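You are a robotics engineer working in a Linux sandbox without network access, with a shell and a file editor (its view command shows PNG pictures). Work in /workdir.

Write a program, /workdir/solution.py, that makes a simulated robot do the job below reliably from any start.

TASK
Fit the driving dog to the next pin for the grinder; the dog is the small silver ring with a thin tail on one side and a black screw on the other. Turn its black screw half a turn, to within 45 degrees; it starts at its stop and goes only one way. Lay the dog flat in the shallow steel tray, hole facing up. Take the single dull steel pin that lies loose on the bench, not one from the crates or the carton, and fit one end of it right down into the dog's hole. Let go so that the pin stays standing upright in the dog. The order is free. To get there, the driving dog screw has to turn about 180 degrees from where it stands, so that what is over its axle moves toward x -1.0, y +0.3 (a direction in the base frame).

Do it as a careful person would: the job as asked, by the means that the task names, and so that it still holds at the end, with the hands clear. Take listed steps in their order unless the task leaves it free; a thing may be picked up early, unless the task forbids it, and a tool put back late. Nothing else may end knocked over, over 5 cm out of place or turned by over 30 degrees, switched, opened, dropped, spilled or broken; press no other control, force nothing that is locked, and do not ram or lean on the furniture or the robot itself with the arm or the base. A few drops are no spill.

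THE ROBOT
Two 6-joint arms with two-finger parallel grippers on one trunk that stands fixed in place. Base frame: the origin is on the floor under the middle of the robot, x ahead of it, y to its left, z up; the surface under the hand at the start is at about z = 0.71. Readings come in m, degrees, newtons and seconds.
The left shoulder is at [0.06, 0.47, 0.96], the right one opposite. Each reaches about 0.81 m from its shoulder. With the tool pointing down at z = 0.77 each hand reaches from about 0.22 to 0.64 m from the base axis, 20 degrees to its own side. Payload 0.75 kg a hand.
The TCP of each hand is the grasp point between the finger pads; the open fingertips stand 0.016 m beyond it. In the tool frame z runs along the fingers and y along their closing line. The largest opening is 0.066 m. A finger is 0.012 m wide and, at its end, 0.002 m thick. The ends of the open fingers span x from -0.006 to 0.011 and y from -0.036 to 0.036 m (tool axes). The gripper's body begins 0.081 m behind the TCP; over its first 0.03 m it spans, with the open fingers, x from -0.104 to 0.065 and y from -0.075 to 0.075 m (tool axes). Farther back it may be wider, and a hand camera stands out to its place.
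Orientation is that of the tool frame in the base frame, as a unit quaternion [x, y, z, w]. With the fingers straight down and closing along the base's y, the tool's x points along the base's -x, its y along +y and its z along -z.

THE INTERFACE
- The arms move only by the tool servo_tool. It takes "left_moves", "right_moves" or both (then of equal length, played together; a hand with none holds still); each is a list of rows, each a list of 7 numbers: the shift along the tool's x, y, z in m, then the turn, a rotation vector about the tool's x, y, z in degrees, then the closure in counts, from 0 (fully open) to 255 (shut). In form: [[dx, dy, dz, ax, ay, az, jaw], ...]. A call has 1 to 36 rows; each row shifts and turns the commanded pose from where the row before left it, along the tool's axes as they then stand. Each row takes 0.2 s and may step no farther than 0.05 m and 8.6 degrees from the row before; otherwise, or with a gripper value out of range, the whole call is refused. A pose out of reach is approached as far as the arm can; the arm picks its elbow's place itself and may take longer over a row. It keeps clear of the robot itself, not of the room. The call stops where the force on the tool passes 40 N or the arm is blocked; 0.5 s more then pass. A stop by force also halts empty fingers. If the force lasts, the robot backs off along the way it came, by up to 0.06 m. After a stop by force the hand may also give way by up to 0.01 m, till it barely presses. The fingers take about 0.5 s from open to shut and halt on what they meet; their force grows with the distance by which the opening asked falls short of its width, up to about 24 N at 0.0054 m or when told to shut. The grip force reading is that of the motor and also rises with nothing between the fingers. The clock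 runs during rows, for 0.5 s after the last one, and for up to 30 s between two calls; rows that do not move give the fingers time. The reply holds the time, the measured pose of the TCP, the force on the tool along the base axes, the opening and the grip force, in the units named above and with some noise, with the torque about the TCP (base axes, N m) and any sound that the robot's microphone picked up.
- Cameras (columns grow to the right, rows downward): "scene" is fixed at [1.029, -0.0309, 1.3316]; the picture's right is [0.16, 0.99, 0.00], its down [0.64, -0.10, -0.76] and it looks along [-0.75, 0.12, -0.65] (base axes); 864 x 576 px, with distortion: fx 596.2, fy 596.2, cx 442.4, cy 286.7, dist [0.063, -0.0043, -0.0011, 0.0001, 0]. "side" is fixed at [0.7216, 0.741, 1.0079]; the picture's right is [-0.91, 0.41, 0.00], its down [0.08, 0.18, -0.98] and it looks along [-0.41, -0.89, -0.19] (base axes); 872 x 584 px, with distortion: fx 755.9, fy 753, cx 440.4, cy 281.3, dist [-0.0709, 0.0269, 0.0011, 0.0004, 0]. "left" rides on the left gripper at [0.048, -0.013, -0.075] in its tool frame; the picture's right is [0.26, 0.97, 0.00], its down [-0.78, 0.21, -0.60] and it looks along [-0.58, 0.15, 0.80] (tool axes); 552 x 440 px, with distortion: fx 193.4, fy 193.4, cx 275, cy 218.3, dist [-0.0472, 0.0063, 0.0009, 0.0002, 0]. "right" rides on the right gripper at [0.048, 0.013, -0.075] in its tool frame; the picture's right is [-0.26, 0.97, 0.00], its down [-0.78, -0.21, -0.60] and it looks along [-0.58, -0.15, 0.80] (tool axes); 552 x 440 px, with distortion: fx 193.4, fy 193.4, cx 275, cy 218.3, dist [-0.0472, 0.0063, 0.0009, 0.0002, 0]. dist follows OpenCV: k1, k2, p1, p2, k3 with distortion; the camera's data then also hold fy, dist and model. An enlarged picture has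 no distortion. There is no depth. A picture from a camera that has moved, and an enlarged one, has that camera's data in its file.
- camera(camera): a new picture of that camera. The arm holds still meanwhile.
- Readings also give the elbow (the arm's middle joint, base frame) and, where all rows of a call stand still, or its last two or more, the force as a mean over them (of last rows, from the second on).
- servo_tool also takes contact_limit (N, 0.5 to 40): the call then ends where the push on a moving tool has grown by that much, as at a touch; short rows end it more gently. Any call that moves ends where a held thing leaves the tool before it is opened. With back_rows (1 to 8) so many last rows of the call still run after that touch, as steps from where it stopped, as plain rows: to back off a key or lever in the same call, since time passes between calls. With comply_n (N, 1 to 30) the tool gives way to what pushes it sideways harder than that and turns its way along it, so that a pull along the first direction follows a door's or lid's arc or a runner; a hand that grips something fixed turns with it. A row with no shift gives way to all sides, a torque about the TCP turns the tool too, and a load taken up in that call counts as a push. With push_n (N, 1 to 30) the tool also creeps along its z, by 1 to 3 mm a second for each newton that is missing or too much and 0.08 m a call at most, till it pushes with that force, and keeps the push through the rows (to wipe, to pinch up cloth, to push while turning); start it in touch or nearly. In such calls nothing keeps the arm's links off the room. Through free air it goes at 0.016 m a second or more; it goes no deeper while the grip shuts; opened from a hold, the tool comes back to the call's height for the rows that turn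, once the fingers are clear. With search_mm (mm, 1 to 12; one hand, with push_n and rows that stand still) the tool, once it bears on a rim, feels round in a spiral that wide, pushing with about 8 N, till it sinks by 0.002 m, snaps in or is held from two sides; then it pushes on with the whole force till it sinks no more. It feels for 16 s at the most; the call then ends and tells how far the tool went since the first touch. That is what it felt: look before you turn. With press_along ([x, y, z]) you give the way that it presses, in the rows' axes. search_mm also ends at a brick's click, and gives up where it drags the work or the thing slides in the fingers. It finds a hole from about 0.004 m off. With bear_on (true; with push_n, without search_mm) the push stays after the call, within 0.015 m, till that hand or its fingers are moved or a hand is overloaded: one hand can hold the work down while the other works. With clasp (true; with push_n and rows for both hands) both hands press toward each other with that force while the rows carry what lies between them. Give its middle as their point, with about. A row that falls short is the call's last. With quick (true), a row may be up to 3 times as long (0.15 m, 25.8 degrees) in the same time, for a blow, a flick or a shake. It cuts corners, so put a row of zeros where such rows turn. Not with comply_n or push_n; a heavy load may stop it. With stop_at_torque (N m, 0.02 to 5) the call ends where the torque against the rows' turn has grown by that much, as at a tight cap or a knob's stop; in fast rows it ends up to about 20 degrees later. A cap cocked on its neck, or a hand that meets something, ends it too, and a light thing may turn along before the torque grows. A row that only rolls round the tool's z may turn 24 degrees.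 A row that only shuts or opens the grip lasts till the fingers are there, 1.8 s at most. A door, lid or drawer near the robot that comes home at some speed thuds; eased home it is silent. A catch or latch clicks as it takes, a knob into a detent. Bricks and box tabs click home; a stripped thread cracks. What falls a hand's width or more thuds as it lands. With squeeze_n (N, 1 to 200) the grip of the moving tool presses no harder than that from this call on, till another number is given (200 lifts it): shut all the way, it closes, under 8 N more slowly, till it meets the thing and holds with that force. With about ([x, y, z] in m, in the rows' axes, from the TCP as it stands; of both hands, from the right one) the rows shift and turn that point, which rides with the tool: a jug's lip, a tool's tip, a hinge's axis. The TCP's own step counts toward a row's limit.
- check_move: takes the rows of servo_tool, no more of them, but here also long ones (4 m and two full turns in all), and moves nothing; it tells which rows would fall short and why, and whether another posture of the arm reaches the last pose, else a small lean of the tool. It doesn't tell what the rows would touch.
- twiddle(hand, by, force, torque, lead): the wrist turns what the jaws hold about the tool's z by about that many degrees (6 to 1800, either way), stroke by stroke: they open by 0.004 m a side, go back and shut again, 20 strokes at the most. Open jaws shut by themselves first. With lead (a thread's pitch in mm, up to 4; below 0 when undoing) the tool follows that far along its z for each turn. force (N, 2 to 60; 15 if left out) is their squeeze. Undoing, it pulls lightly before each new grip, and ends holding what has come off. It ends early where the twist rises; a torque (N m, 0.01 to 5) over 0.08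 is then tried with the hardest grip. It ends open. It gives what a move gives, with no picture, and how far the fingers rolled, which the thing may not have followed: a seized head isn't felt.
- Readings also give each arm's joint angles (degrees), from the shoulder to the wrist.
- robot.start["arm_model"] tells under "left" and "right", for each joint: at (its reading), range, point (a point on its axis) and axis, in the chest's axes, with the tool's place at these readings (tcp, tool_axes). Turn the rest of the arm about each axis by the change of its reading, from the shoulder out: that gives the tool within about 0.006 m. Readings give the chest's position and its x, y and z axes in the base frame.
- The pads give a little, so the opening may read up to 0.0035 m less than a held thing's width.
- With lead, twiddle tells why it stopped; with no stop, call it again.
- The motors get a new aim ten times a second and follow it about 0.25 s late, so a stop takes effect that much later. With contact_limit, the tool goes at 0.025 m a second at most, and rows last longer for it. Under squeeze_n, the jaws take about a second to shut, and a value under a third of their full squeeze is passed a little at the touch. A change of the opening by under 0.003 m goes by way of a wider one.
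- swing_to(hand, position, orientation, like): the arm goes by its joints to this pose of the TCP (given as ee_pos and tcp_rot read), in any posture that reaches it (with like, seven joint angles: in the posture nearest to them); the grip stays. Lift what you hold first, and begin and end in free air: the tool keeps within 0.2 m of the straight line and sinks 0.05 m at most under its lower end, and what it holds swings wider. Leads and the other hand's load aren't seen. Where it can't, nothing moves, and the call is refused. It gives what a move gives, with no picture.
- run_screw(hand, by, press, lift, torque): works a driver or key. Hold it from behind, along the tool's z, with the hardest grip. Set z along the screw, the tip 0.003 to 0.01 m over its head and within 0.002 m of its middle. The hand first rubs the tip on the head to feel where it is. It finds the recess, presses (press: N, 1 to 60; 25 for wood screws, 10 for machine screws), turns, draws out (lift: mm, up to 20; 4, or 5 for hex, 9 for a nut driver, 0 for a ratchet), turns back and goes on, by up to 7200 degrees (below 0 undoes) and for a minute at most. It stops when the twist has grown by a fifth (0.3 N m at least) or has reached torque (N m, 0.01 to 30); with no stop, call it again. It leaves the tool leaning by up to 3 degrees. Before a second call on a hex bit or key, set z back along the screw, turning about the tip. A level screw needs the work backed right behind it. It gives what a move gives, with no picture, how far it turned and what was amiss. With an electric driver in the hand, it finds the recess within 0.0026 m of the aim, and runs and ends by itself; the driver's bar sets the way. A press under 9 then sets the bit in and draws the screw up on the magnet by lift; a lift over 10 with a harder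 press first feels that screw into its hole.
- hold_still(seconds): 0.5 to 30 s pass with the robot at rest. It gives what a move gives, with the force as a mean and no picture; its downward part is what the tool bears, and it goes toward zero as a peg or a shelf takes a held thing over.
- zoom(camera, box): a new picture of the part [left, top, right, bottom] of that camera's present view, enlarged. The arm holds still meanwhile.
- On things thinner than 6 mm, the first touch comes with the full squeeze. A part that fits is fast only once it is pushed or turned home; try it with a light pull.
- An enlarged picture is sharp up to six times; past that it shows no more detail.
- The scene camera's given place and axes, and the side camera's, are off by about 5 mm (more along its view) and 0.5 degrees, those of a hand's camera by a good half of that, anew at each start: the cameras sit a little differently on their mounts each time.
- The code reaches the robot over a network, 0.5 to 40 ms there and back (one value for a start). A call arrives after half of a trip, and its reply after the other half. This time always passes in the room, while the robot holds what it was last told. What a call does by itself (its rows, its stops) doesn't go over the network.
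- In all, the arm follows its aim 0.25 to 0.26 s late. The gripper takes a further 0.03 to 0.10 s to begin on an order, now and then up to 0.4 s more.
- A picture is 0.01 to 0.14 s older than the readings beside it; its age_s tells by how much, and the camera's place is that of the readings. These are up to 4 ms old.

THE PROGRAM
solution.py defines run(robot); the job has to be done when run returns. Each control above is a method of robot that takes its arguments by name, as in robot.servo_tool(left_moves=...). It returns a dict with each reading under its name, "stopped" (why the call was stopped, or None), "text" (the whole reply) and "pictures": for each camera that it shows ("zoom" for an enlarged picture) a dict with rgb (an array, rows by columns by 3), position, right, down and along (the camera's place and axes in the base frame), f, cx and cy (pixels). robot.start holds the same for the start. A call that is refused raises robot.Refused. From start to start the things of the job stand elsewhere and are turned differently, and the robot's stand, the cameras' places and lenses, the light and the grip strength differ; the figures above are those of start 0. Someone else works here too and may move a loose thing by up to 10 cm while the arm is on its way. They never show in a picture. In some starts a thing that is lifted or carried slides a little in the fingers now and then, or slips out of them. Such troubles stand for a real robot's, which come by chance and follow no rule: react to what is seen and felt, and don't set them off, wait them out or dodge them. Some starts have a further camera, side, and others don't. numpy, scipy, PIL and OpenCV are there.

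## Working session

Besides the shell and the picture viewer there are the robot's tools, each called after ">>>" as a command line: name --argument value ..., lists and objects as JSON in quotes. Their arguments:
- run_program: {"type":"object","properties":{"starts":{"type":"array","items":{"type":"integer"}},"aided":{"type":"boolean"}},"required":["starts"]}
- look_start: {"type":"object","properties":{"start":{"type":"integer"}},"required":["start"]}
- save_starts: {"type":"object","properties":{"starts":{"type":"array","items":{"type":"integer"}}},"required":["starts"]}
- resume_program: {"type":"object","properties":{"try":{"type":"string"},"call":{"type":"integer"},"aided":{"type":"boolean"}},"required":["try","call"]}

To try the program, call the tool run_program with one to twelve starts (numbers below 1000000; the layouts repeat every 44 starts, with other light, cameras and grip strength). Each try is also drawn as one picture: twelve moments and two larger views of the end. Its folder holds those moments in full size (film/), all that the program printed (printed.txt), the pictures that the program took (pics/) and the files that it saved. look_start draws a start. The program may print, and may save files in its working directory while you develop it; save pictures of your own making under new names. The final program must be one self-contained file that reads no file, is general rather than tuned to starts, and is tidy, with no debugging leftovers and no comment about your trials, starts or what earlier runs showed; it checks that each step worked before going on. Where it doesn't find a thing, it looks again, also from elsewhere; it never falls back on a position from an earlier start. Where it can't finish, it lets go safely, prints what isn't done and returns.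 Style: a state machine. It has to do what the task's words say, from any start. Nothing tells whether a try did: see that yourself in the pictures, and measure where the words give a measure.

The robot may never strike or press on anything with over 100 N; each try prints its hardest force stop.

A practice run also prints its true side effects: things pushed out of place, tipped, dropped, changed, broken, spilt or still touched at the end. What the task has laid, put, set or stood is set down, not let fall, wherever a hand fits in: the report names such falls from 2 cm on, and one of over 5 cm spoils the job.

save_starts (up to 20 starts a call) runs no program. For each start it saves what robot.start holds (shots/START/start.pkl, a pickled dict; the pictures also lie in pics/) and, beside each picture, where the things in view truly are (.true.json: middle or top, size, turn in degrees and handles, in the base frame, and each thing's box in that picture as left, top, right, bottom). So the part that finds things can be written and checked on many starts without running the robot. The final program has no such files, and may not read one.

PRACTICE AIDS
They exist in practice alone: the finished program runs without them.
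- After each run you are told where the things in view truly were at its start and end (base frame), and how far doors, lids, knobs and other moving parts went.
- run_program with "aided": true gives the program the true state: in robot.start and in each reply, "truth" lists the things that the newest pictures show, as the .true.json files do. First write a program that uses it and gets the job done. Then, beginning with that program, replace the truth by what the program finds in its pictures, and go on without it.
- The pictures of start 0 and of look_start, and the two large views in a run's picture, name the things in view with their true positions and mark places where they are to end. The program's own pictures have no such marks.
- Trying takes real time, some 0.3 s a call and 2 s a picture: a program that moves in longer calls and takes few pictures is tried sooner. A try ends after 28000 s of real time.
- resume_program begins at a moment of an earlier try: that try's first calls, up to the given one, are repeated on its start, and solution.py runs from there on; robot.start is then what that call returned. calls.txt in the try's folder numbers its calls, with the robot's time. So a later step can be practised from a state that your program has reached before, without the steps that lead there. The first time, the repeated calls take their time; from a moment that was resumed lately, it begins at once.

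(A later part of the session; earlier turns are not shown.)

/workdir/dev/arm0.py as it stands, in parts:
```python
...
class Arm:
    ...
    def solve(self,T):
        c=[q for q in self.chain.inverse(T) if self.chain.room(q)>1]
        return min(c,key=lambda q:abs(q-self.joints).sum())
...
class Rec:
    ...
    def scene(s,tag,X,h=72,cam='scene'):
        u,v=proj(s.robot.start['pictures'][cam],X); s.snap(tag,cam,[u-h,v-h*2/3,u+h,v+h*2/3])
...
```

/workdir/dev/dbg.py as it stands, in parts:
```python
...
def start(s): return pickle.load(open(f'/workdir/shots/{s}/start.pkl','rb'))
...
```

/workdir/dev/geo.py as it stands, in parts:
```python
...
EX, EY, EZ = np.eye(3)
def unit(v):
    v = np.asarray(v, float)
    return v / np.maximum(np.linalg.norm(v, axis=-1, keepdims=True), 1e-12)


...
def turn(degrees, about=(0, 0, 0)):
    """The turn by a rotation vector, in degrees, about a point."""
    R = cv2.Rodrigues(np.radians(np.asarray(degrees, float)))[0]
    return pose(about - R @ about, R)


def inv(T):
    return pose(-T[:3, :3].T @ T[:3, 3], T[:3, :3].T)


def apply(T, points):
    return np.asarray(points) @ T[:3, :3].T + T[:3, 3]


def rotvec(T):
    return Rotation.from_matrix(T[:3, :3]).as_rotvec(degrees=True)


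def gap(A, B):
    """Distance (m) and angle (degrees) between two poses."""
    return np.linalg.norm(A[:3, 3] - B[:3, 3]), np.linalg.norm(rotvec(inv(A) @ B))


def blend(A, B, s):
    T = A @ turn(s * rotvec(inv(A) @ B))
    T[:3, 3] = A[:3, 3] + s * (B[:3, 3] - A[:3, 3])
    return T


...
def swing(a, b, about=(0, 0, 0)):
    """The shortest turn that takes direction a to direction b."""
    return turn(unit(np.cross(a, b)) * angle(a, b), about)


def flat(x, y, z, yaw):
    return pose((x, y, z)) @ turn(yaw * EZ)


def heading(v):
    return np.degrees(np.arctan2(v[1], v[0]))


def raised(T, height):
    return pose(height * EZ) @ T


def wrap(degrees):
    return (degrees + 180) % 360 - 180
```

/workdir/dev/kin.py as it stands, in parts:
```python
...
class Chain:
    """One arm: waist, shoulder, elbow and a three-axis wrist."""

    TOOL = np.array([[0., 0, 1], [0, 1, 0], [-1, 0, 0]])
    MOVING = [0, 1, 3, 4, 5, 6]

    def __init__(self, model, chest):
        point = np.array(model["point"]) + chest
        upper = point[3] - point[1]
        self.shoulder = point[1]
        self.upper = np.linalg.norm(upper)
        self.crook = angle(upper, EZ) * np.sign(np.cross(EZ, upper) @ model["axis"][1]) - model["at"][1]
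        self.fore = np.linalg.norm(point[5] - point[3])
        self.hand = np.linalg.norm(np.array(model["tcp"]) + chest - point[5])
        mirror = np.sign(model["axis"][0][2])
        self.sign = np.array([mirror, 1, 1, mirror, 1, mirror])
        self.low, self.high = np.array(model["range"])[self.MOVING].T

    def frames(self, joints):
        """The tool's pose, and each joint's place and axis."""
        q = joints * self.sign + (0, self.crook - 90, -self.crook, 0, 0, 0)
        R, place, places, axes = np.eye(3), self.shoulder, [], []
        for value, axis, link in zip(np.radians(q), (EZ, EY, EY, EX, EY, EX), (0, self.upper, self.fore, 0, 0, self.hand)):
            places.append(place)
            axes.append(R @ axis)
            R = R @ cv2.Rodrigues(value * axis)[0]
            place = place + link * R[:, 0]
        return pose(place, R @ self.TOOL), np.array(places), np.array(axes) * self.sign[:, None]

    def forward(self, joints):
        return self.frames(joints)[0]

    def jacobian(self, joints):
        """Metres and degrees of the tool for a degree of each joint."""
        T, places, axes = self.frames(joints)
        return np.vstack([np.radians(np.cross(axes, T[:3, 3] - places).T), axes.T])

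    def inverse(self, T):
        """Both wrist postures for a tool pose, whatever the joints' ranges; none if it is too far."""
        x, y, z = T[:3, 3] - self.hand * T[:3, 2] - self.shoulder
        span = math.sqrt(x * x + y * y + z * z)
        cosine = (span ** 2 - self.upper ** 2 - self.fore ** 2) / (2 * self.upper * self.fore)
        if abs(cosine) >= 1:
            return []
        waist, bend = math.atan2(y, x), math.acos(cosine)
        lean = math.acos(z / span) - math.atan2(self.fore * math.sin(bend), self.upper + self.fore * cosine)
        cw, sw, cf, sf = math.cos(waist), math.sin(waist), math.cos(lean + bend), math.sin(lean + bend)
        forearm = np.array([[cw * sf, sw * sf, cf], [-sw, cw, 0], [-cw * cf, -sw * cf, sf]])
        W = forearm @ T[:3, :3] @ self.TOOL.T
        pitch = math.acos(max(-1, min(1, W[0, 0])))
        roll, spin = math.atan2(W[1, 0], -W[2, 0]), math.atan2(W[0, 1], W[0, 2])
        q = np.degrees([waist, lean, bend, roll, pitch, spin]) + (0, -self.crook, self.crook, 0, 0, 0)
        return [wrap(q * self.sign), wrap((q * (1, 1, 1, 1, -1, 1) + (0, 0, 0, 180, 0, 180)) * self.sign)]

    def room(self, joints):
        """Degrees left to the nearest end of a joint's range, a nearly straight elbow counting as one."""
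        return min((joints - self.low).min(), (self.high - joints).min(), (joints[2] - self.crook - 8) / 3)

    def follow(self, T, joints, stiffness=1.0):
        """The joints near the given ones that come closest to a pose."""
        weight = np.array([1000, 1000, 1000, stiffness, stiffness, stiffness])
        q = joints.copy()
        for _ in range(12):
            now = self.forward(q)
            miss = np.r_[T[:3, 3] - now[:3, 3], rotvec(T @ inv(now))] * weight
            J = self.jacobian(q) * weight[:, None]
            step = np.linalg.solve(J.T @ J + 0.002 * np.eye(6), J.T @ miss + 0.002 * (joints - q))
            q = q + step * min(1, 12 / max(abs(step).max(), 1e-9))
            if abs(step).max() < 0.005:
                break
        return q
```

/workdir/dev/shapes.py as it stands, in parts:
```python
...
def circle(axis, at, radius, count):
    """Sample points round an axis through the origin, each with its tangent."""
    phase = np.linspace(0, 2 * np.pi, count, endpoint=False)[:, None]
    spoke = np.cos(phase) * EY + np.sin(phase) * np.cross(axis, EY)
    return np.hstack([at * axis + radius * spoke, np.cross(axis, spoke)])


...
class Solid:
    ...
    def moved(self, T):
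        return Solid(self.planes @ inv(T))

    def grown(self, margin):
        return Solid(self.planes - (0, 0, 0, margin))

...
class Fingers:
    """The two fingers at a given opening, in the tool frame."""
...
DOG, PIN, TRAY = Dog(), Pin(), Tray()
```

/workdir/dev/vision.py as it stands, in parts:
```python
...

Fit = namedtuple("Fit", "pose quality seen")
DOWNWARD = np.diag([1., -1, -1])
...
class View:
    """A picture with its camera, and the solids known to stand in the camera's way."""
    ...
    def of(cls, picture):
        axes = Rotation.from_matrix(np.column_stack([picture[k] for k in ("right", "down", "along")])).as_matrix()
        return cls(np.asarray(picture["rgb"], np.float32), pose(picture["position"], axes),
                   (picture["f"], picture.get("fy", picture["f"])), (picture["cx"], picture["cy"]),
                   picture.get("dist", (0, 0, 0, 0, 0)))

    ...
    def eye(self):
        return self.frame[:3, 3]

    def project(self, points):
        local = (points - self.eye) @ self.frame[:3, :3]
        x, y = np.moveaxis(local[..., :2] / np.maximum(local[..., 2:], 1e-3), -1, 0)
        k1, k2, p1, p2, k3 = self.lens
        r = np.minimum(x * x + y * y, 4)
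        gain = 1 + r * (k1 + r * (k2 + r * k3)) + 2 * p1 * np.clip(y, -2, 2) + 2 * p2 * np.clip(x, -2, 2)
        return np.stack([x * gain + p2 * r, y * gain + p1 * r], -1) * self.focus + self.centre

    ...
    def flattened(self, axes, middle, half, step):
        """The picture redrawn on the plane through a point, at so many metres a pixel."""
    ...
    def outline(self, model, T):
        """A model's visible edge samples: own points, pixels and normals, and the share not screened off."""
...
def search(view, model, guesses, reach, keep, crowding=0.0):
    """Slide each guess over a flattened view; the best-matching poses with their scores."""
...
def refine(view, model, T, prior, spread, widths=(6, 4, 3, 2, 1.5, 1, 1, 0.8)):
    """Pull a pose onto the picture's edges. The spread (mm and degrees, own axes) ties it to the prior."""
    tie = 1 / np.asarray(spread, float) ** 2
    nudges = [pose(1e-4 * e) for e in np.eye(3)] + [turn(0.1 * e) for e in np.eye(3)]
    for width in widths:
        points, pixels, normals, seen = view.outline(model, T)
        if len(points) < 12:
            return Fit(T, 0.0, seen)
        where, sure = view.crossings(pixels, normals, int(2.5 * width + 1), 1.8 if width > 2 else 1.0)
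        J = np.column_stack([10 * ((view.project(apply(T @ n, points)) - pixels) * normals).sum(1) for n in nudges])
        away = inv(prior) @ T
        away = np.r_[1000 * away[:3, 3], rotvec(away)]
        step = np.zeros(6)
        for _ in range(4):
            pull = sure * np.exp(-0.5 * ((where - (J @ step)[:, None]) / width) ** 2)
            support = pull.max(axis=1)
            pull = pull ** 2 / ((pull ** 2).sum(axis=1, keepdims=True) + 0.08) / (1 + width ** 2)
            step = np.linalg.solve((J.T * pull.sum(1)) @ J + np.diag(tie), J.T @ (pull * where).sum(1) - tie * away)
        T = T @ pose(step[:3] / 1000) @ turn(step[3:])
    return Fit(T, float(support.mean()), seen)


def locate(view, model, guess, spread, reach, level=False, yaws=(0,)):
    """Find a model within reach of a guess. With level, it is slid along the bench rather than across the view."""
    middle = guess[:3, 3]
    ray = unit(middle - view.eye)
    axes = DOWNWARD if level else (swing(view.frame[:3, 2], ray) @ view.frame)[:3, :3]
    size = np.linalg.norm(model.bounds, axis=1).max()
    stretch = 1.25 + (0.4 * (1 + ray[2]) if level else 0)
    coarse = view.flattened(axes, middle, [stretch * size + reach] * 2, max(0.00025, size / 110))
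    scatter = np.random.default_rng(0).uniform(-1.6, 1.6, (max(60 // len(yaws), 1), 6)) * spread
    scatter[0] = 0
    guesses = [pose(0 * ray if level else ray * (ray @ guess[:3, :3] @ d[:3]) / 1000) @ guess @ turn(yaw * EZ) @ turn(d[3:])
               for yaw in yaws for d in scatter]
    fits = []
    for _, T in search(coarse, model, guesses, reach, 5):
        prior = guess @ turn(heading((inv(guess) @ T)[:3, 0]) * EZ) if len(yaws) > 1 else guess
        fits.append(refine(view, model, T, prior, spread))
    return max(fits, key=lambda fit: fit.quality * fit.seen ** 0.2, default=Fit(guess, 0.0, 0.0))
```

```bash
cd /workdir; cat runs/008*/out.txt runs/009*/out.txt
```

```text
calib right 0.66 [ 49.84  11.83 -74.58]
calib left 0.83 [ 48.33 -14.62 -77.84]
right (0, 0) 0.78 q [58.8 61.3 39.6 -0.6 79.2  0. ] true-read [ 0.89 -5.16  1.24] [ 0.97  4.19 -2.17]
right ('j', 0, 1) 0.76 q [58.6 61.4 39.4 -0.9 79.5  0. ] true-read [ 0.46 -4.99  1.17] [ 0.93  4.13 -2.17]
right ('j', 0, -1) 0.77 q [58.8 61.4 39.4 -0.9 79.2 -0.1] true-read [ 0.8  -5.14  1.03] [ 0.97  4.24 -2.24]
right ('j', 1, 1) 0.76 q [58.7 62.6 39.5 -1.  79.3 -0.1] true-read [ 0.29 -4.97  1.12] [ 1.    4.03 -2.35]
right ('j', 1, -1) 0.78 q [58.8 61.7 39.1 -1.1 79.7 -0.1] true-read [ 0.56 -5.09  0.83] [ 1.04  4.2  -2.17]
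right ('j', 2, 1) 0.77 q [58.7 61.7 39.4 -1.1 79.1 -0.1] true-read [ 0.61 -4.99  1.  ] [ 1.04  4.16 -2.18]
right ('j', 2, -1) 0.78 q [58.7 61.8 38.8 -1.  79.9 -0.1] true-read [ 0.47 -5.11  0.88] [ 1.03  4.08 -2.12]
right ('j', 3, 1) 0.77 q [58.7 61.8 38.7 -1.  79.9 -0.1] true-read [ 0.61 -5.03  0.91] [ 1.03  4.23 -2.17]
right ('j', 3, -1) 0.77 q [58.7 61.8 38.8 -1.  79.7 -0. ] true-read [ 0.5  -5.17  0.92] [ 1.01  4.14 -2.18]
right ('j', 4, 1) 0.77 q [58.7 61.8 39.6 -1.  79.2 -0. ] true-read [ 0.4  -4.85  0.95] [ 0.96  4.2  -2.26]
right ('j', 4, -1) 0.78 q [58.7 61.8 39.6 -1.  79.4  0. ] true-read [ 0.52 -5.03  1.14] [ 0.94  4.09 -2.27]
right ('j', 5, 1) 0.78 q [58.7 61.8 39.8 -1.  78.9  0.1] true-read [ 0.52 -5.    1.09] [ 0.96  4.12 -2.29]
right ('j', 5, -1) 0.78 q [58.7 61.8 39.5 -1.  79.4 -0. ] true-read [ 0.44 -5.04  0.84] [ 1.01  4.16 -2.22]
right (70, 0) 0.8 q [ 58.7  61.8  38.8  -0.3  79.7 -70.1] true-read [ 1.48 -5.51  1.19] [ 1.31  4.21 -2.18]
right (-70, 0) 0.76 q [58.6 61.7 39.2  0.  79.7 70. ] true-read [ 1.24 -4.34  1.12] [ 1.03  4.61 -2.27]
right (60, 30) 0.7 q [ 45.5  51.4  69.   34.7  56.3 -91.9] true-read [ 6.93 -3.02  7.92] [ 2.17  2.83 -3.1 ]
right (-60, 30) 0.69 q [ 71.9  51.4  68.7 144.6 -57.  -88. ] true-read [ 3.88 -5.   -5.51] [ 1.99  3.67 -2.9 ]
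right (0, 45) 0.7 q [ 58.5  36.9 110.9   2.  -12.1  -2.2] true-read [ 14.17 -13.44  -2.05] [ 0.07  2.27 -5.08]
right ('j', 0, 1) 0.68 q [ 58.4  37.  110.9   4.4 -11.9  -4.7] true-read [ 13.97 -13.67  -1.83] [ 0.1   2.25 -5.13]
right ('j', 0, -1) 0.7 q [ 58.5  36.9 110.9   3.6 -11.9  -4.3] true-read [ 14.14 -13.65  -2.01] [ 0.07  2.28 -5.05]
right ('j', 1, 1) 0.57 q [ 58.5  37.5 111.    2.9 -12.2  -3.5] true-read [ 18.96 -14.25  -2.04] [-0.09  2.21 -0.86]
right ('j', 1, -1) 0.55 q [ 58.4  37.  111.    3.4 -12.1  -4. ] true-read [ 19.08 -13.99  -1.92] [-0.03  2.15 -1.1 ]
right ('j', 2, 1) 0.54 q [ 58.4  37.  110.9   3.5 -12.1  -3.8] true-read [ 18.64 -14.29  -1.71] [-0.05  2.23 -1.27]
right ('j', 2, -1) 0.7 q [ 58.4  36.9 111.    2.2 -12.1  -2.7] true-read [ 14.26 -13.61  -1.93] [ 0.07  2.29 -5.08]
right ('j', 3, 1) 0.67 q [ 58.4  37.  110.9   2.7 -11.9  -3.1] true-read [ 14.29 -13.82  -2.03] [ 0.09  2.31 -5.13]
right ('j', 3, -1) 0.69 q [ 58.4  36.9 110.9   3.9 -12.1  -4.3] true-read [ 14.02 -13.7   -2.09] [ 0.09  2.32 -5.12]
right ('j', 4, 1) 0.69 q [ 58.4  36.9 111.    3.1 -12.   -3.5] true-read [ 14.14 -13.6   -1.94] [ 0.04  2.28 -5.12]
right ('j', 4, -1) 0.69 q [ 58.4  36.9 111.    2.6 -12.   -3. ] true-read [ 14.17 -13.66  -2.08] [ 0.07  2.33 -5.12]
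right ('j', 5, 1) 0.68 q [ 58.4  36.9 111.    2.9 -12.1  -3.6] true-read [ 14.28 -13.6   -2.08] [ 0.11  2.33 -5.15]
right ('j', 5, -1) 0.69 q [ 58.4  36.9 111.    2.4 -12.   -3.1] true-read [ 14.23 -13.66  -2.11] [ 0.09  2.27 -5.13]
left (0, 0) 0.7 q [55.4 47.6 66.7 -1.  65.8  0.4] true-read [-3.35 -2.87  0.31] [-2.65  1.3   1.85]
left (70, 0) 0.81 q [55.1 47.6 66.8 -0.7 65.9 70.1] true-read [-3.57 -2.62  0.23] [-2.99  1.    1.67]
left (-70, 0) 0.79 q [ 55.3  47.6  67.   -0.9  65.8 -69.8] true-read [-3.17 -2.76  0.02] [-2.8   1.02  1.78]
left (60, 30) 0.74 q [ 69.7  43.   86.5 -39.9  50.1 100. ] true-read [-6.66  1.85 -4.38] [-1.87  2.05  1.38]
left (-60, 30) 0.76 q [  40.5   42.7   86.1 -142.   -50.2   80.8] true-read [-6.63  2.5   4.92] [-1.2   2.36  1.55]
left (0, 45) 0.75 q [ 54.9  32.1 123.   -0.  -19.2  -1.1] true-read [5.56 5.97 3.97] [-1.68 -0.4   3.42]
calib right 0.73 [ 49.47  13.06 -75.09]
calib left 0.73 [ 52.77 -14.67 -74.95]
right (0, 0) 0.75 q [54.3 58.5 45.3 -0.  76.5 -0.1] true-read [-0.31 -1.02  1.58] [ 0.81  0.77 -3.52]
right ('j', 0, 1) 0.73 q [54.1 58.5 45.7 -0.  76.2 -0.2] true-read [-0.28 -0.87  1.46] [ 0.72  0.8  -3.51]
right ('j', 0, -1) 0.77 q [54.4 58.5 45.3 -0.  76.6 -0.2] true-read [-0.43 -1.08  1.41] [ 0.62  0.81 -3.55]
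right ('j', 1, 1) 0.76 q [54.3 59.5 45.9 -0.1 76.1 -0.3] true-read [-0.35 -0.87  1.44] [ 0.75  0.73 -3.59]
right ('j', 1, -1) 0.75 q [54.3 58.5 45.7  0.  76.2 -0.3] true-read [-0.35 -1.07  1.37] [ 0.75  0.9  -3.57]
right ('j', 2, 1) 0.75 q [54.4 58.5 45.7 -0.1 76.2 -0.2] true-read [-0.39 -0.97  1.39] [ 0.68  0.82 -3.57]
right ('j', 2, -1) 0.75 q [54.4 58.5 45.1 -0.1 76.8 -0.2] true-read [-0.11 -1.16  1.45] [ 0.8   0.78 -3.54]
right ('j', 3, 1) 0.75 q [54.3 58.6 44.8 -0.1 76.9 -0.2] true-read [-0.3  -1.07  1.41] [ 0.67  0.81 -3.52]
right ('j', 3, -1) 0.76 q [54.3 58.6 45.   0.1 76.6 -0.2] true-read [-0.36 -1.04  1.25] [ 0.68  0.83 -3.55]
right ('j', 4, 1) 0.76 q [54.3 58.7 44.7 -0.  76.8 -0.2] true-read [-0.37 -0.95  1.28] [ 0.68  0.78 -3.54]
right ('j', 4, -1) 0.75 q [54.3 58.7 44.6 -0.1 77.1 -0.2] true-read [-0.27 -0.86  1.32] [ 0.78  0.82 -3.53]
right ('j', 5, 1) 0.76 q [54.3 58.8 44.6 -0.1 77.1 -0.1] true-read [-0.32 -0.87  1.26] [ 0.78  0.73 -3.54]
right ('j', 5, -1) 0.75 q [54.3 58.8 44.7 -0.1 77.  -0.2] true-read [-0.35 -0.9   1.23] [ 0.76  0.77 -3.5 ]
right (70, 0) 0.79 q [ 54.2  58.8  44.8  -0.   76.7 -70.1] true-read [ 0.28 -0.91  1.6 ] [ 0.43  0.99 -3.43]
right (-70, 0) 0.75 q [54.3 58.8 45.5  0.1 76.2 70. ] true-read [ 0.07 -0.46  1.69] [ 0.42  1.14 -3.64]
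right (60, 30) 0.77 q [ 40.7  50.   71.4  35.4  56.  -93.1] true-read [ 1.57 -1.03  2.66] [-0.06  2.05 -3.29]
right (-60, 30) 0.7 q [ 67.7  49.8  71.8 144.5 -56.  -86.9] true-read [-0.05 -1.9   0.39] [ 1.93  0.6  -3.5 ]
right (0, 45) 0.72 q [ 54.2  36.5 112.5   0.5 -13.1  -0.9] true-read [ 1.73 -3.57  1.25] [ 1.63  2.26 -3.35]
right ('j', 0, 1) 0.74 q [ 54.   36.5 112.3   1.3 -13.1  -1.5] true-read [ 1.6  -3.7   1.34] [ 1.61  2.29 -3.27]
right ('j', 0, -1) 0.72 q [ 54.3  36.6 112.4   0.5 -13.1  -1. ] true-read [ 1.8  -3.68  1.36] [ 1.56  2.19 -3.31]
right ('j', 1, 1) 0.71 q [ 54.2  37.2 112.3   0.4 -13.   -0.7] true-read [ 1.76 -3.6   1.22] [ 1.54  2.19 -3.36]
right ('j', 1, -1) 0.72 q [ 54.2  36.9 112.2   1.1 -13.1  -1.5] true-read [ 1.74 -3.63  1.44] [ 1.59  2.28 -3.34]
right ('j', 2, 1) 0.71 q [ 54.2  36.8 112.1   0.2 -13.   -0.7] true-read [ 1.59 -3.62  1.35] [ 1.59  2.17 -3.29]
right ('j', 2, -1) 0.72 q [ 54.1  36.8 112.5   0.4 -13.   -0.8] true-read [ 1.66 -3.65  1.4 ] [ 1.54  2.24 -3.31]
right ('j', 3, 1) 0.72 q [ 54.1  36.8 112.5   0.1 -13.1  -1. ] true-read [ 2.02 -3.79  1.21] [ 1.56  2.28 -3.44]
right ('j', 3, -1) 0.7 q [ 54.1  36.8 112.4  -0.5 -13.   -0.1] true-read [ 1.86 -3.87  1.42] [ 1.61  2.31 -3.43]
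right ('j', 4, 1) 0.74 q [ 54.1  36.8 112.3   0.8 -13.1  -1.2] true-read [ 1.76 -3.66  1.44] [ 1.57  2.27 -3.32]
right ('j', 4, -1) 0.72 q [ 54.3  36.8 112.2   0.9 -12.6  -1.1] true-read [ 1.7  -3.75  1.34] [ 1.59  2.23 -3.35]
right ('j', 5, 1) 0.71 q [ 54.3  36.8 112.2   0.3 -13.   -1. ] true-read [ 1.78 -3.7   1.14] [ 1.58  2.22 -3.35]
right ('j', 5, -1) 0.72 q [ 54.2  36.8 112.2   1.1 -13.   -1.3] true-read [ 1.79 -3.52  1.29] [ 1.57  2.21 -3.33]
left (0, 0) 0.78 q [54.5 59.7 42.7 -0.2 77.8 -0. ] true-read [-1.48 -5.25  1.07] [-0.31 -1.45 -3.92]
left (70, 0) 0.82 q [54.2 59.7 43.3  0.2 77.7 69.9] true-read [-2.06 -5.62  0.61] [ 0.02 -1.96 -3.74]
left (-70, 0) 0.75 q [ 54.5  59.6  43.6  -0.3  77.2 -69.8] true-read [-1.63 -5.34  0.89] [-0.03 -1.73 -3.71]
left (60, 30) 0.74 q [ 67.8  50.5  71.2 -35.5  55.8  92.6] true-read [-5.95 -9.55  3.2 ] [ 0.65 -1.01 -4.69]
left (-60, 30) 0.79 q [  41.    50.3   71.1 -145.   -56.2   87.6] true-read [-11.91   1.7   -1.92] [ 0.8  -0.97 -4.77]
left (0, 45) 0.75 q [ 54.5  36.6 111.9   1.  -12.4  -0.8] true-read [-8.94 -7.56  4.11] [ 0.52 -2.74 -3.87]cat: 'runs/009*/out.txt': No such file or directory
```

```bash
cd /workdir/dev; cat > t7.py <<'E'
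from dbg import *
import re
for f in sorted(glob.glob('../runs/008*/out.txt')):
    d=start(0)
    for h in ('right','left'):
        c=Chain(d['arm_model'][h],np.array(d['chest position']))
        A=[];b=[]
        for l in open(f):
            if l.startswith(h) and "'j'" not in l:
                q,t,r=[np.array(x.split(),float) for x in re.findall(r'\[(.*?)\]',l)]
                J=c.jacobian(q);J[:3]*=1000;R=c.forward(q)[:3,:3]
                W=np.diag([1,1,1,3,3,3])
                A.append(W@np.hstack([J,np.kron(np.eye(2),R),np.eye(6)]));b.append(W@np.r_[t,r])
        A=np.vstack(A);b=np.concatenate(b)
        for name,sg in (('joints',[3]*6+[1e-3]*6+[.4,.4,.01,.01,.01,.3]),('j+tool',[3]*6+[2,2,2,.3,.3,.3]+[.4,.4,.01,.01,.01,.3]),('j+base',[3]*6+[.3,.3,.3,.3,.3,.3]+[20,20,20,.01,.01,.3]),('j+bigtool',[3]*6+[20,20,20,3,3,3]+[.4,.4,.01,.01,.01,.3])):
            x=np.linalg.solve(A.T@A/.25+np.diag(1/np.array(sg)**2),A.T@b/.25)
            print(h,name,'rms',np.std(b).round(2),np.std(A@x-b).round(2),x.round(1))
E
python3 t7.py
```

```text
right joints rms 7.49 0.51 [-1.8 -0.2  0.2  4.3  1.1 -0.6  0.   0.  -0.   0.   0.  -0.   0.1  0.2  0.  -0.   0.  -0.1]
right j+tool rms 7.49 0.35 [-1.8 -0.   0.   4.3  1.1 -0.4  0.3  0.3 -1.3  0.1  0.2 -0.   0.1  0.  -0.   0.   0.   0.1]
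right j+base rms 7.49 0.38 [-1.7 -0.4  0.3  4.3  1.1 -0.4  0.3  0.2 -0.3  0.1  0.2 -0.   0.8  0.1 -1.2 -0.   0.   0. ]
right j+bigtool rms 7.49 0.35 [-1.8  0.  -0.   4.3  1.1 -0.2  0.3  0.3 -1.5  0.1  0.2 -0.2  0.   0.  -0.   0.   0.   0.1]
left joints rms 5.04 0.59 [-0.5 -0.5  0.8  2.8 -1.7 -0.6  0.   0.  -0.  -0.  -0.   0.  -1.   1.3 -0.  -0.  -0.   0.6]
left j+tool rms 5.04 0.56 [-0.5 -0.6  0.9  2.8 -1.7 -0.5  1.   0.3  0.8 -0.  -0.1  0.  -0.7  0.9 -0.  -0.  -0.   0.6]
left j+base rms 5.04 0.35 [-0.8 -0.2  0.1  2.8 -1.7 -0.6  0.1  0.2 -0.1  0.   0.1  0.  -5.6  2.5 -1.   0.  -0.   0.3]
left j+bigtool rms 5.04 0.56 [-0.5 -0.7  0.9  2.8 -1.7 -0.3  1.1  0.3  0.8 -0.1 -0.1  0.3 -0.7  0.9 -0.  -0.  -0.   0.6]
right joints rms 4.88 0.37 [-0.4 -0.3  0.3  1.   0.1  3.1  0.   0.  -0.  -0.  -0.   0.   0.   0.   0.   0.   0.   0.2]
right j+tool rms 4.88 0.31 [-0.4 -0.2  0.2  1.   0.1  3.   0.2  0.3 -0.9 -0.1 -0.   0.   0.   0.1  0.   0.   0.   0.1]
right j+base rms 4.88 0.32 [-0.5 -0.3  0.3  1.   0.1  3.   0.2  0.1 -0.2 -0.1 -0.   0.  -0.7  0.8  0.3  0.   0.   0.2]
right j+bigtool rms 4.88 0.31 [-0.4 -0.2  0.2  1.   0.1  1.5  0.2  0.3 -1.  -0.1 -0.   1.5  0.   0.1  0.   0.   0.   0.1]
left joints rms 5.22 0.58 [ 1.  -0.3  0.5 -1.6 -1.4 -2.6  0.  -0.  -0.   0.   0.   0.  -0.3  0.1  0.  -0.   0.   0.2]
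left j+tool rms 5.22 0.47 [ 1.  -0.1  0.3 -1.6 -1.4 -2.7  0.3 -0.4 -1.3  0.1 -0.   0.  -0.2  0.1  0.  -0.   0.   0.3]
left j+base rms 5.22 0.43 [ 0.2  0.   0.1 -1.6 -1.4 -2.9  0.3 -0.  -0.3  0.2 -0.   0.  -7.3 -4.3  1.6 -0.   0.  -0.3]
left j+bigtool rms 5.22 0.47 [ 1.  -0.1  0.2 -1.6 -1.4 -1.4  0.3 -0.4 -1.5  0.1 -0.   1.4 -0.2  0.1  0.  -0.   0.   0.3]
```

```bash
cd /workdir/dev; python3 - <<'E'
s=open('kin.py').read()
s=s.replace('''        self.low, self.high = np.array(model["range"])[self.MOVING].T
''','''        self.low, self.high = np.array(model["range"])[self.MOVING].T
        self.bias = np.zeros(6)
''')
s=s.replace("q = joints * self.sign + (0,","q = (joints + self.bias) * self.sign + (0,")
s=s.replace('''        return [wrap(q * self.sign), wrap((q * (1, 1, 1, 1, -1, 1) + (0, 0, 0, 180, 0, 180)) * self.sign)]''','''        flipped = q * (1, 1, 1, 1, -1, 1) + (0, 0, 0, 180, 0, 180)
        return [wrap(posture * self.sign - self.bias) for posture in (q, flipped)]''')
s=s.replace('''    def jacobian(self, joints):
        """Metres and degrees of the tool for a degree of each joint."""
        T, places, axes = self.frames(joints)
        return np.vstack([np.radians(np.cross(axes, T[:3, 3] - places).T), axes.T])''','''    def jacobian(self, joints, point=None):
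        """Millimetres and degrees of a point on the tool for a degree of each joint."""
        T, places, axes = self.frames(joints)
        levers = (T[:3, 3] if point is None else point) - places
        return np.vstack([1000 * np.radians(np.cross(axes, levers).T), axes.T])''')
s=s.replace("np.array([1000, 1000, 1000, stiffness","np.array([1, 1, 1, stiffness")
s=s.replace('''            now = self.forward(q)
            miss = np.r_[T[:3, 3] - now[:3, 3], rotvec(T @ inv(now))] * weight''','''            miss = offset(self.forward(q), T) * weight''')
s=s.replace('"""One arm: waist, shoulder, elbow and a three-axis wrist."""','"""One arm: waist, shoulder, elbow and a three-axis wrist. The bias is what the joints truly add to their readings."""')
open('kin.py','w').write(s)
s=open('geo.py').read()
s=s.replace("def blend(",'''def offset(A, B):
    """The shift (mm) and the turn (degrees) from A to B, along the base axes."""
    return np.r_[1000 * (B[:3, 3] - A[:3, 3]), rotvec(B @ inv(A))]


def blend(''')
open('geo.py','w').write(s)
s=open('vision.py').read()
s=s.replace('"pose quality seen"','"pose quality seen covariance"')
s=s.replace("return Fit(T, 0.0, seen)","return Fit(T, 0.0, seen, np.diag(1 / tie))")
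s=s.replace('''            step = np.linalg.solve((J.T * pull.sum(1)) @ J + np.diag(tie), J.T @ (pull * where).sum(1) - tie * away)
''','''            covariance = np.linalg.inv((J.T * pull.sum(1)) @ J + np.diag(tie))
            step = covariance @ (J.T @ (pull * where).sum(1) - tie * away)
''')
s=s.replace('''        away = inv(prior) @ T
        away = np.r_[1000 * away[:3, 3], rotvec(away)]
''','''        away = offset(np.eye(4), inv(prior) @ T)
''')
s=s.replace("    return Fit(T, float(support.mean()), seen)","    to_base = np.kron(np.eye(2), T[:3, :3])\n    return Fit(T, float(support.mean()), seen, to_base @ covariance @ to_base.T)")
a=s.index("def locate")
s=s[:a]+'''def locate(view, model, guess, spread, reach, level=False, yaws=(0,)):
    """Find a model within reach of a guess. With level, it is slid along the bench rather than across the view."""
    middle = guess[:3, 3]
    ray = unit(middle - view.eye)
    axes = DOWNWARD if level else (swing(view.frame[:3, 2], ray) @ view.frame)[:3, :3]
    size = np.linalg.norm(model.bounds, axis=1).max()
    coarse = view.flattened(axes, middle, [1.5 * size + reach] * 2, max(size / 110, reach / 120))
    scatter = np.random.default_rng(0).uniform(-1.6, 1.6, (max(60 // len(yaws), 1), 6)) * spread
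    scatter[0] = 0
    guesses = [pose(ray * (ray @ guess[:3, :3] @ d[:3]) / 1000) @ guess @ turn(yaw * EZ) @ turn(d[3:])
               for yaw in yaws for d in scatter]

    def settled(T):
        prior = guess @ turn(heading((inv(guess) @ T)[:3, 0]) * EZ) if len(yaws) > 1 else guess
        return refine(view, model, T, prior, spread)

    def merit(fit):
        return fit.quality * fit.seen ** 0.2

    best = max([settled(guess)] + [settled(T) for _, T in search(coarse, model, guesses, reach, 4)], key=merit)
    shaken = [best.pose @ turn(sign * min(spread[k], 3) * np.eye(3)[k - 3]) for k in (4, 5) for sign in (-1, 1)]
    shaken += [pose(sign * 0.025 * (middle - view.eye)) @ best.pose for sign in (-1, 1)]
    return max([best] + [settled(T) for T in shaken], key=merit)
'''
open('vision.py','w').write(s)
E
cat > arm.py <<'E'
from vision import *

# --------------------------------------------------------------------------- arms

BENCH = 0.71
WIDEST = 0.066


class Setback(Exception):
    """A step did not work out; the state machine takes stock and goes on from what it finds."""


class Arm:
    """Moves one soft arm. Each joint trails its aim by a lag that depends on the way it goes and is learned as it moves."""

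    LAG = np.array([[-0.26, -1.3, -0.55, -0.33, -0.38, -0.22], [0.26, 0.6, 0.45, 0.33, 0.38, 0.22]])

    def __init__(self, robot, side):
        self.robot, self.side = robot, side
        self.chain = Chain(robot.start["arm_model"][side], np.array(robot.start["chest position"]))
        self.lag = self.LAG.copy()
        self.jaw = 0
        self.load = self.grasp = None
        self.read(robot.start)
        self.aim = self.joints.copy()
        self.mount = inv(self.pose) @ View.of(robot.start["pictures"][side]).frame

    @property
    def pose(self):
        return self.chain.forward(self.joints)

    @property
    def held(self):
        return self.pose @ self.grasp

    def as_read(self, joints):
        return self.chain.forward(joints - self.chain.bias)

    def read(self, reply):
        joints = np.array(reply[self.side + "_joint angles"], float)[Chain.MOVING]
        J = self.chain.jacobian(joints)[:3]
        finer = 1000 * (reply[self.side + "_ee_pos"] - self.as_read(joints)[:3, 3])
        self.joints = joints + J.T @ np.linalg.solve(J @ J.T + np.eye(3), finer)
        self.opening = reply[self.side + "_opening"]
        self.reply = reply

    def play(self, stations, pace=1.0, **options):
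        """Lead the aim through joint stations."""
        rows, last = [], self.as_read(self.aim)
        for station in stations:
            change = station - self.aim
            sweep = np.array([gap(self.as_read(self.aim + s * change), self.as_read(self.aim + (s + 0.2) * change))
                              for s in (0, 0.4, 0.8)]).max(axis=0) * 5
            count = int(max(sweep[0] / 0.03, sweep[1] / 6.5, abs(change).max() / 8) / pace) + 1
            for s in np.arange(1, count + 1) / count:
                here = self.as_read(self.aim + s * change)
                step, last = inv(last) @ here, here
                rows.append([float(v) for v in (*step[:3, 3], *rotvec(step))] + [self.jaw])
            self.aim = np.array(station)
        for first in range(0, len(rows), 36):
            self.read(self.robot.servo_tool(**{self.side + "_moves": rows[first:first + 36]}, **options))
            if self.reply["stopped"]:
                self.aim = self.joints.copy()
                raise Setback(f"the {self.side} arm was stopped: {self.reply['stopped']}")

    def land(self, stations, pace=1.0, learn=True):
        """Go through joint stations, making up for the lag, and rest at the last with slack joints."""
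        aims, before = [], self.joints
        for station in stations:
            way = np.clip((station - before) / 0.06, -1, 1)
            aims.append(station + self.lag.mean(axis=0) + way * (self.lag[1] - self.lag[0]) / 2)
            before = station
        self.play(aims + [aims[-1]] * 2 + [before + self.lag.mean(axis=0)], pace)
        if learn:
            self.lag += 0.6 * np.clip(before - self.joints, -0.6, 0.6) * [way < -0.9, way > 0.9]

    def line(self, T, pace=0.6, learn=True):
        start, joints, stations = self.pose, self.joints, []
        distance, degrees = gap(start, T)
        count = int(max(distance / 0.012, degrees / 4)) + 1
        for s in [min(1, 0.25 / count)] * (distance > 0.004) + list(np.arange(1, count + 1) / count):
            joints = self.chain.follow(blend(start, T, s), joints)
            stations.append(joints)
        if min(self.chain.room(q) for q in stations) < min(0, self.chain.room(self.joints)) - 0.1:
            raise Setback(f"the {self.side} arm can't reach")
        self.land(stations, pace, learn)

    def settle(self, T, within=0.001, tries=4):
        for _ in range(tries):
            self.line(T)
            if gap(self.pose, T)[0] < within:
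                break

    def set_opening(self, width, **options):
        self.jaw = int(np.clip(round(255 * (1 - width / WIDEST)), 0, 255))
        self.play([self.aim] * 3, **options)
E
cat > eyes.py <<'E'
from arm import *

# --------------------------------------------------------------------------- looking


class Calibration:
    """A Kalman filter over the joints' biases, the scene camera's error, the bench's height and what rests on it."""

    SLOTS = {"left": slice(0, 6), "right": slice(6, 12), "scene": slice(12, 18), "bench": slice(18, 19),
             "dog": slice(19, 22), "pin": slice(22, 25), "tray": slice(25, 28)}
    JOINT_DOUBT = [1.5, 0.8, 1.2, 2.5, 2.0, 2.5]

    def __init__(self, arms, scene):
        self.arms, self.scene = arms, scene
        self.doubt = np.diag(np.array(self.JOINT_DOUBT * 2 + [9] * 3 + [0.6] * 3 + [2] + [300] * 9) ** 2)
        self.bench = BENCH
        self.resting = {}
        for side, arm in arms.items():
            H = np.zeros((3, len(self.doubt)))
            H[:, self.SLOTS[side]] = arm.chain.jacobian(arm.joints)[:3]
            self.absorb(H, np.zeros(3), 36 * np.eye(3))

    def absorb(self, H, miss, noise):
        gain = self.doubt @ H.T @ np.linalg.inv(H @ self.doubt @ H.T + noise)
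        keep = np.eye(len(gain)) - gain @ H
        self.doubt = keep @ self.doubt @ keep.T + gain @ noise @ gain.T
        change = {name: (gain @ miss)[slot] for name, slot in self.SLOTS.items()}
        for side, arm in self.arms.items():
            arm.chain.bias += change[side]
        self.scene.frame = pose(change["scene"][:3] / 1000) @ turn(change["scene"][3:], self.scene.eye) @ self.scene.frame
        self.bench += change["bench"][0] / 1000
        for name, T in self.resting.items():
            x, y, yaw = change[name]
            self.resting[name] = pose(np.array([x, y, change["bench"][0]]) / 1000) @ T @ turn(yaw * EZ)

    def forget(self, model):
        slot = self.SLOTS[model.name]
        self.doubt[slot], self.doubt[:, slot] = 0, 0
        self.doubt[slot, slot] = 300 ** 2 * np.eye(3)
        self.resting.pop(model.name, None)

    def sight(self, camera, model, fit, floor):
        """Take in a sighting of a thing that lies flat, floor above the bench. False if it can't be lying so."""
        place = fit.pose[:3, 3]
        noise = 4 * fit.covariance + np.diag([0.8] * 3 + [0.4] * 3) ** 2
        if model is PIN:
            noise[3:, 3:] += 1e4 * np.outer(fit.pose[:3, 0], fit.pose[:3, 0])
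        H = np.zeros((6, len(self.doubt)))
        if camera == "scene":
            ray = 1000 * (place - self.scene.eye)
            H[:, self.SLOTS[camera]] = np.block([[np.eye(3), np.radians(np.cross(np.eye(3), ray).T)],
                                                 [np.zeros((3, 3)), np.eye(3)]])
        else:
            arm = self.arms[camera]
            ray = 1000 * (place - (arm.pose @ arm.mount)[:3, 3])
            H[:, self.SLOTS[camera]] = arm.chain.jacobian(arm.joints, place)
        noise[:3, :3] += 0.008 ** 2 * np.outer(ray, ray)
        H[[0, 1, 5], self.SLOTS[model.name]] = -np.eye(3)
        H[2, self.SLOTS["bench"]] = -1
        for _ in range(2):
            fresh = flat(place[0], place[1], self.bench + floor + model.REST, heading(fit.pose[:3, 0]))
            miss = offset(fit.pose, self.resting.setdefault(model.name, fresh))
            surprise = miss @ np.linalg.solve(H @ self.doubt @ H.T + noise, miss)
            trace("   sight", camera, model.name, miss, round(surprise, 1))
            if surprise < 30:
                self.absorb(H, miss, noise)
                return True
            self.forget(model)
        return False


class Eyes:
    """Takes enlarged pictures and finds the things in them."""

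    def __init__(self, robot, arms):
        self.robot, self.arms = robot, arms
        self.wide = {name: View.of(robot.start["pictures"][name]) for name in ("scene", "left", "right")}
        self.calibration = Calibration(arms, self.wide["scene"])

    def frame(self, camera):
        return self.arms[camera].pose @ self.arms[camera].mount if camera in self.arms else self.wide[camera].frame

    def zoom(self, camera, points, margin):
        """An enlarged picture of some points with a margin (m) round them."""
        wide = self.wide[camera]
        wide.frame = self.frame(camera)
        pixels = wide.project(points)
        pad = margin * wide.focus / max((points.mean(axis=0) - wide.eye) @ wide.frame[:3, 2], 0.03)
        low, high = np.clip([pixels.min(axis=0) - pad, pixels.max(axis=0) + pad], 0, wide.size)
        size = wide.size * np.clip(((high - low) / wide.size).max(), 1 / 7, 0.99)
        low = np.clip((low + high - size) / 2, 0, wide.size - size)
        reply = self.robot.zoom(camera=camera, box=[int(v) for v in (*low, *(low + size))])
        view = View.of(reply["pictures"]["zoom"])
        view.frame = wide.frame
        view.screens = [solid.grown(0.0008).moved(arm.pose) for arm in self.arms.values()
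                        for solid in Fingers(arm.opening).solids]
        view.truth = reply.get("truth")  # dev
        return view

    def fit_mount(self, arm):
        """Place a hand's camera by the fingertips in its picture."""
        fingers = Fingers(arm.opening)
        view = self.zoom(arm.side, apply(arm.pose, fingers.bounds), 0.012)
        view.screens = []
        fit = locate(view, fingers, arm.pose, (3, 3, 3, 0.3, 0.3, 0.3), 0.01)
        show("fingers", view, fingers, arm.pose, fit)
        if fit.quality > 0.5:
            arm.mount = inv(fit.pose) @ view.frame
        return fit.quality > 0.5
E
cat > devtools.py <<'E'
# development aids; stripped from the final program
import os as _os, pickle as _pickle
np.set_printoptions(precision=2, suppress=True, linewidth=200)
_out = None
_count = [0]


def trace(*a):
    global _out
    if _os.path.basename(_os.getcwd()) == "dev":
        return
    if _out is None:
        _out = open("out.txt", "w", buffering=1)
    print(*a, file=_out)


def truth_poses(things):
    T = {}
    things = {t["name"] + ("" if "centre" in t else "_top"): t for t in things or []}
    if "driving dog" in things:
        t = things["driving dog"]
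        T["dog"] = flat(*t["centre"], t["yaw"]) @ pose((0.0165, 0, 0))
    if "unground steel pin" in things:
        t = things["unground steel pin"]
        T["pin"] = flat(*t["centre"], t["yaw"])
    if "steel tray" in things:
        t = things["steel tray"]
        T["tray"] = flat(*t["centre"][:2], 0.735, t["yaw"])
    return T


def truth_text(things):
    return " ".join(f"{t['name'].split()[-1]}:{t.get('now', '')}" + (f"{t['centre']},y{t['yaw']},t{t['tilt']},{t['foot_top_z'][0]}" if "yaw" in t else "")
                    for t in things or [] if t["name"] in ("driving dog", "driving dog screw", "unground steel pin"))


def show(tag, view, model, guess, fit):
    _count[0] += 1
    _os.makedirs("v", exist_ok=True)
    name = f"v/{_count[0]:03d}_{tag.replace(' ', '_')}"
    trace(f"  [{_count[0]}] {tag} q={fit.quality:.2f} seen={fit.seen:.2f} off", offset(guess, fit.pose).round(1))
    im = (255 * (np.clip(view.image[..., ::-1], 0, 255) / 255.) ** 0.7).astype(np.uint8).copy()
    for p in view.outline(model, fit.pose)[1]:
        cv2.circle(im, tuple(int(x) for x in np.round(p * 16)), 14, (0, 0, 255), -1, cv2.LINE_AA, 4)
    cv2.imwrite(name + ".jpg", im)
    _pickle.dump(dict(png=cv2.imencode(".png", view.image.astype(np.uint8))[1], frame=view.frame, focus=view.focus, centre=view.centre,
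                      lens=view.lens, screens=[s.planes for s in view.screens], guess=guess, fit=tuple(fit),
                      truth=getattr(view, "truth", None)), open(name + ".pkl", "wb"))
E
cat > build.py <<'E'
import sys,re
# build.py [final] main_module
final=sys.argv[1]=='final'
mods=['geo','kin','shapes','vision']+([] if final else ['devtools'])+['arm','eyes']+sys.argv[1+final:]
out=''
for m in mods:
    s=open(f'/workdir/dev/{m}.py').read()
    s=re.sub(r'^from \w+ import \*\n','',s,flags=re.M)
    out+=s.strip('\n')+'\n\n\n'
open('/workdir/solution.py','w').write(out.rstrip()+'\n')
open('/workdir/dev/sol.py','w').write(out)
E
cat > exp1.py <<'E'
def dog_grasp(tilt, az=0):
    return turn(az*EZ) @ turn((180 - tilt) * EY)
def lowest(G, pts): return apply(G, pts)[:,2].min()
def run(robot):
    arms={s:Arm(robot,s) for s in ('left','right')}; E=Eyes(robot,arms); C=E.calibration
    A,B=arms['right'],arms['left']
    for a in (A,B): E.fit_mount(a)
    def tt(tag,a=A): trace(tag,'t',a.reply['time'],'open',a.opening,a.reply[a.side+'_grasp_force'],'F',a.reply[a.side+'_wrist_force'],a.reply[a.side+'_torque'],truth_text(a.reply['truth']))
    def go(a,T):
        c=[q for q in a.chain.inverse(T) if a.chain.room(q)>1]; a.land([min(c,key=lambda q:abs(q-a.joints).sum())])
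    def look(a,m,G,rest=True,sp=(8,8,8,3,3,3)):
        if m is PIN: sp=sp[:3]+(.01,)+sp[4:]
        v=E.zoom(a.side,apply(G,m.bounds),0.012); f=locate(v,m,G,sp,0.02); show(a.side+' '+m.name,v,m,G,f)
        rel=inv(a.pose)@f.pose
        if rest: C.sight(a.side,m,f,0); trace('bias',a.chain.bias)
        return a.pose@rel
    T=truth_poses(robot.start['truth'])
    for m in (DOG,TRAY):
        v=E.zoom('scene',apply(T[m.name],m.bounds),0.03); f=locate(v,m,T[m.name],(15,15,15,.7,.7,3),0.03); show('scene '+m.name,v,m,T[m.name],f); C.sight('scene',m,f,0)
    go(B,pose((0.35,0.3,0.95))@turn(180*EY))
    D=C.resting['dog']
    g=dog_grasp(40)@pose((-0.0025,0,-0.009)); g=raised(g,-0.007+0.0015-lowest(g,Fingers.TIP))
    go(A,raised(D@g,0.07)); D=look(A,DOG,D)
    A.set_opening(0.05)
    A.settle(raised(D@g,0.025)); D=look(A,DOG,D)
    A.settle(D@g); trace('miss',offset(A.pose,D@g),A.lag); D=look(A,DOG,D,False); tt('at')
    A.set_opening(0); tt('shut'); D=look(A,DOG,D,False); A.grasp=inv(A.pose)@D
    E.zoom('side',apply(D,DOG.bounds),0.02)
    A.line(raised(A.pose,0.05)); tt('lift');  D=look(A,DOG,A.held,False); A.grasp=inv(A.pose)@D
    M=flat(0.42,0,0.80,90)@turn(-25*EY)
    go(A,M@inv(A.grasp)); D=look(A,DOG,A.held,False); A.grasp=inv(A.pose)@D
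    def head(D,roll,back=0): return D@pose((0.0245+0.016+back,0,0))@turn(-90*EY)@turn((180+roll)*EZ)@pose((-0.0028,0,0))
    go(B,raised(head(D,-90,0.06),0.05)); B.line(head(D,-90,0.05)); trace(A.joints,B.joints)
    D=look(B,DOG,A.held,False)
    B.set_opening(0.035)
    B.settle(head(D,-90,0.018)); D=look(B,DOG,D,False);tt('near',B)
    B.settle(head(D,-90)); D=look(B,DOG,D,False);tt('at',B); trace(offset(B.pose,head(D,-90)),B.reply['text'][-300:])
    B.settle(head(D,-90),0.0005)
    E.zoom('scene',apply(D,DOG.bounds),0.02)
    B.set_opening(0);tt('shut',B)
    B.grasp=inv(B.pose)@D
    for roll in (-45,0,45,90):
        B.line(head(D,roll),learn=False);tt(f'roll{roll}',B); A.read(B.reply); look(B,DOG,D,False)
        E.zoom('scene',apply(D,DOG.bounds),0.02)
    B.set_opening(0.035);tt('open',B)
    B.line(head(D,90,0.05));tt('back',B)
    look(A,DOG,A.held,False)
E
python3 build.py exp1
```

```text
(no output)
```

>>> run_program --starts '[7]' --aided true

```text
start 7: the program crashed; ended at 10 s after 8 calls; force stops 0; side effects: none; picture: runs/009_start7/film.png
truly, at the start (base frame, m): driving dog screw middle [0.418, 0.019, 0.717], turned to 0.0 degrees (shut 0.0, open 450.0); driving dog middle [0.386, -0.013, 0.717], turned 45.0 degrees; steel tray top [0.596, 0.0, 0.713], turned -107.0 degrees; unground steel pin middle [0.382, -0.183, 0.716], turned 44.0 degrees; driving dog bore top [0.398, -0.001, 0.71], turned 25.0 degrees; steel tray middle [0.596, 0.0, 0.722], turned -107.0 degrees; tool drawer middle [0.415, -0.1, 0.607], slid to 0.0 (shut 0.0, open 0.3)
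truly, at the end (base frame, m): driving dog screw middle [0.418, 0.019, 0.717], turned to 0.0 degrees (shut 0.0, open 450.0); driving dog middle [0.386, -0.013, 0.717], turned 45.0 degrees; steel tray top [0.596, 0.0, 0.713], turned -107.0 degrees; unground steel pin middle [0.382, -0.183, 0.716], turned 44.0 degrees; driving dog bore top [0.398, -0.001, 0.71], turned 25.0 degrees; tool drawer middle [0.415, -0.1, 0.607], slid to 0.0 (shut 0.0, open 0.3); steel tray middle [0.596, 0.0, 0.722], turned -107.0 degrees; supplies drawer middle [0.415, 0.4, 0.607], slid to 0.0 (shut 0.0, open 0.3); rubber stamp middle [0.75, -0.02, 0.749], turned 90.0 degrees; index card middle [0.74, -0.16, 0.711], turned -90.0 degrees
truly, parts that move: driving dog screw turns from 0 (shut) to 450 (open) degrees: 0 at the start, 0 to 0 on the way, 0 at the end; tool drawer slides from 0 (shut) to 300 (open) mm: 0 at the start, 0 to 0 on the way, 0 at the end; supplies drawer slides from 0 (shut) to 300 (open) mm: 0 at the start, 0 to 0 on the way, 0 at the end
Traceback (most recent call last):
  File "solution.py", line 771, in run
    A.settle(raised(D@g,0.025)); D=look(A,DOG,D)
    ~~~~~~~~^^^^^^^^^^^^^^^^^^^
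  File "solution.py", line 629, in settle
    self.line(T)
    ~~~~~~~~~^^^
  File "solution.py", line 620, in line
    for s in [min(1, 0.25 / count)] * (distance > 0.004) + list(np.arange(1, count + 1) / count):
             ~~~~~~~~~~~~~~~~~~~~~~~^~~~~~~~~~~~~~~~~~~~
TypeError: can't multiply sequence by non-int of type 'numpy.bool'
```

```bash
cd /workdir; cat runs/009*/out.txt
```

```text
  [1] fingers q=0.74 seen=1.00 off [ 0.2  0.  -1.8 -0.1  0.1  0.2]
  [2] fingers q=0.73 seen=1.00 off [ 4.3  1.4  0.8  0.   0.  -0.1]
  [3] scene dog q=0.73 seen=1.00 off [-5.3  1.1 -1.   0.1 -0.3 -0.5]
   sight scene dog [ 0.    0.    1.   -0.11  0.32  0.  ] 0.1
  [4] scene tray q=0.77 seen=1.00 off [-6.3 -0.6  2.8 -0.8 -0.6 -0.5]
   sight scene tray [ 0.    0.   -2.82  0.82  0.64 -0.  ] 2.0
  [5] right dog q=0.75 seen=0.98 off [11.7 -3.3 -1.  -1.8 -2.   3.7]
   sight right dog [-11.75   3.32   0.99   1.8    2.    -3.71] 2.9
bias [-0.31 -0.17  0.05  1.34 -0.03  2.65]
```

```bash
cd /workdir/dev; python3 - <<'E'
s=open('arm.py').read()
s=s.replace("[min(1, 0.25 / count)] * (distance > 0.004) + list(np.arange(1, count + 1) / count)","np.r_[[0.25] * int(distance > 0.004), 1:count + 1] / count")
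open('arm.py','w').write(s)
E
python3 build.py exp1
```

```text
(no output)
```

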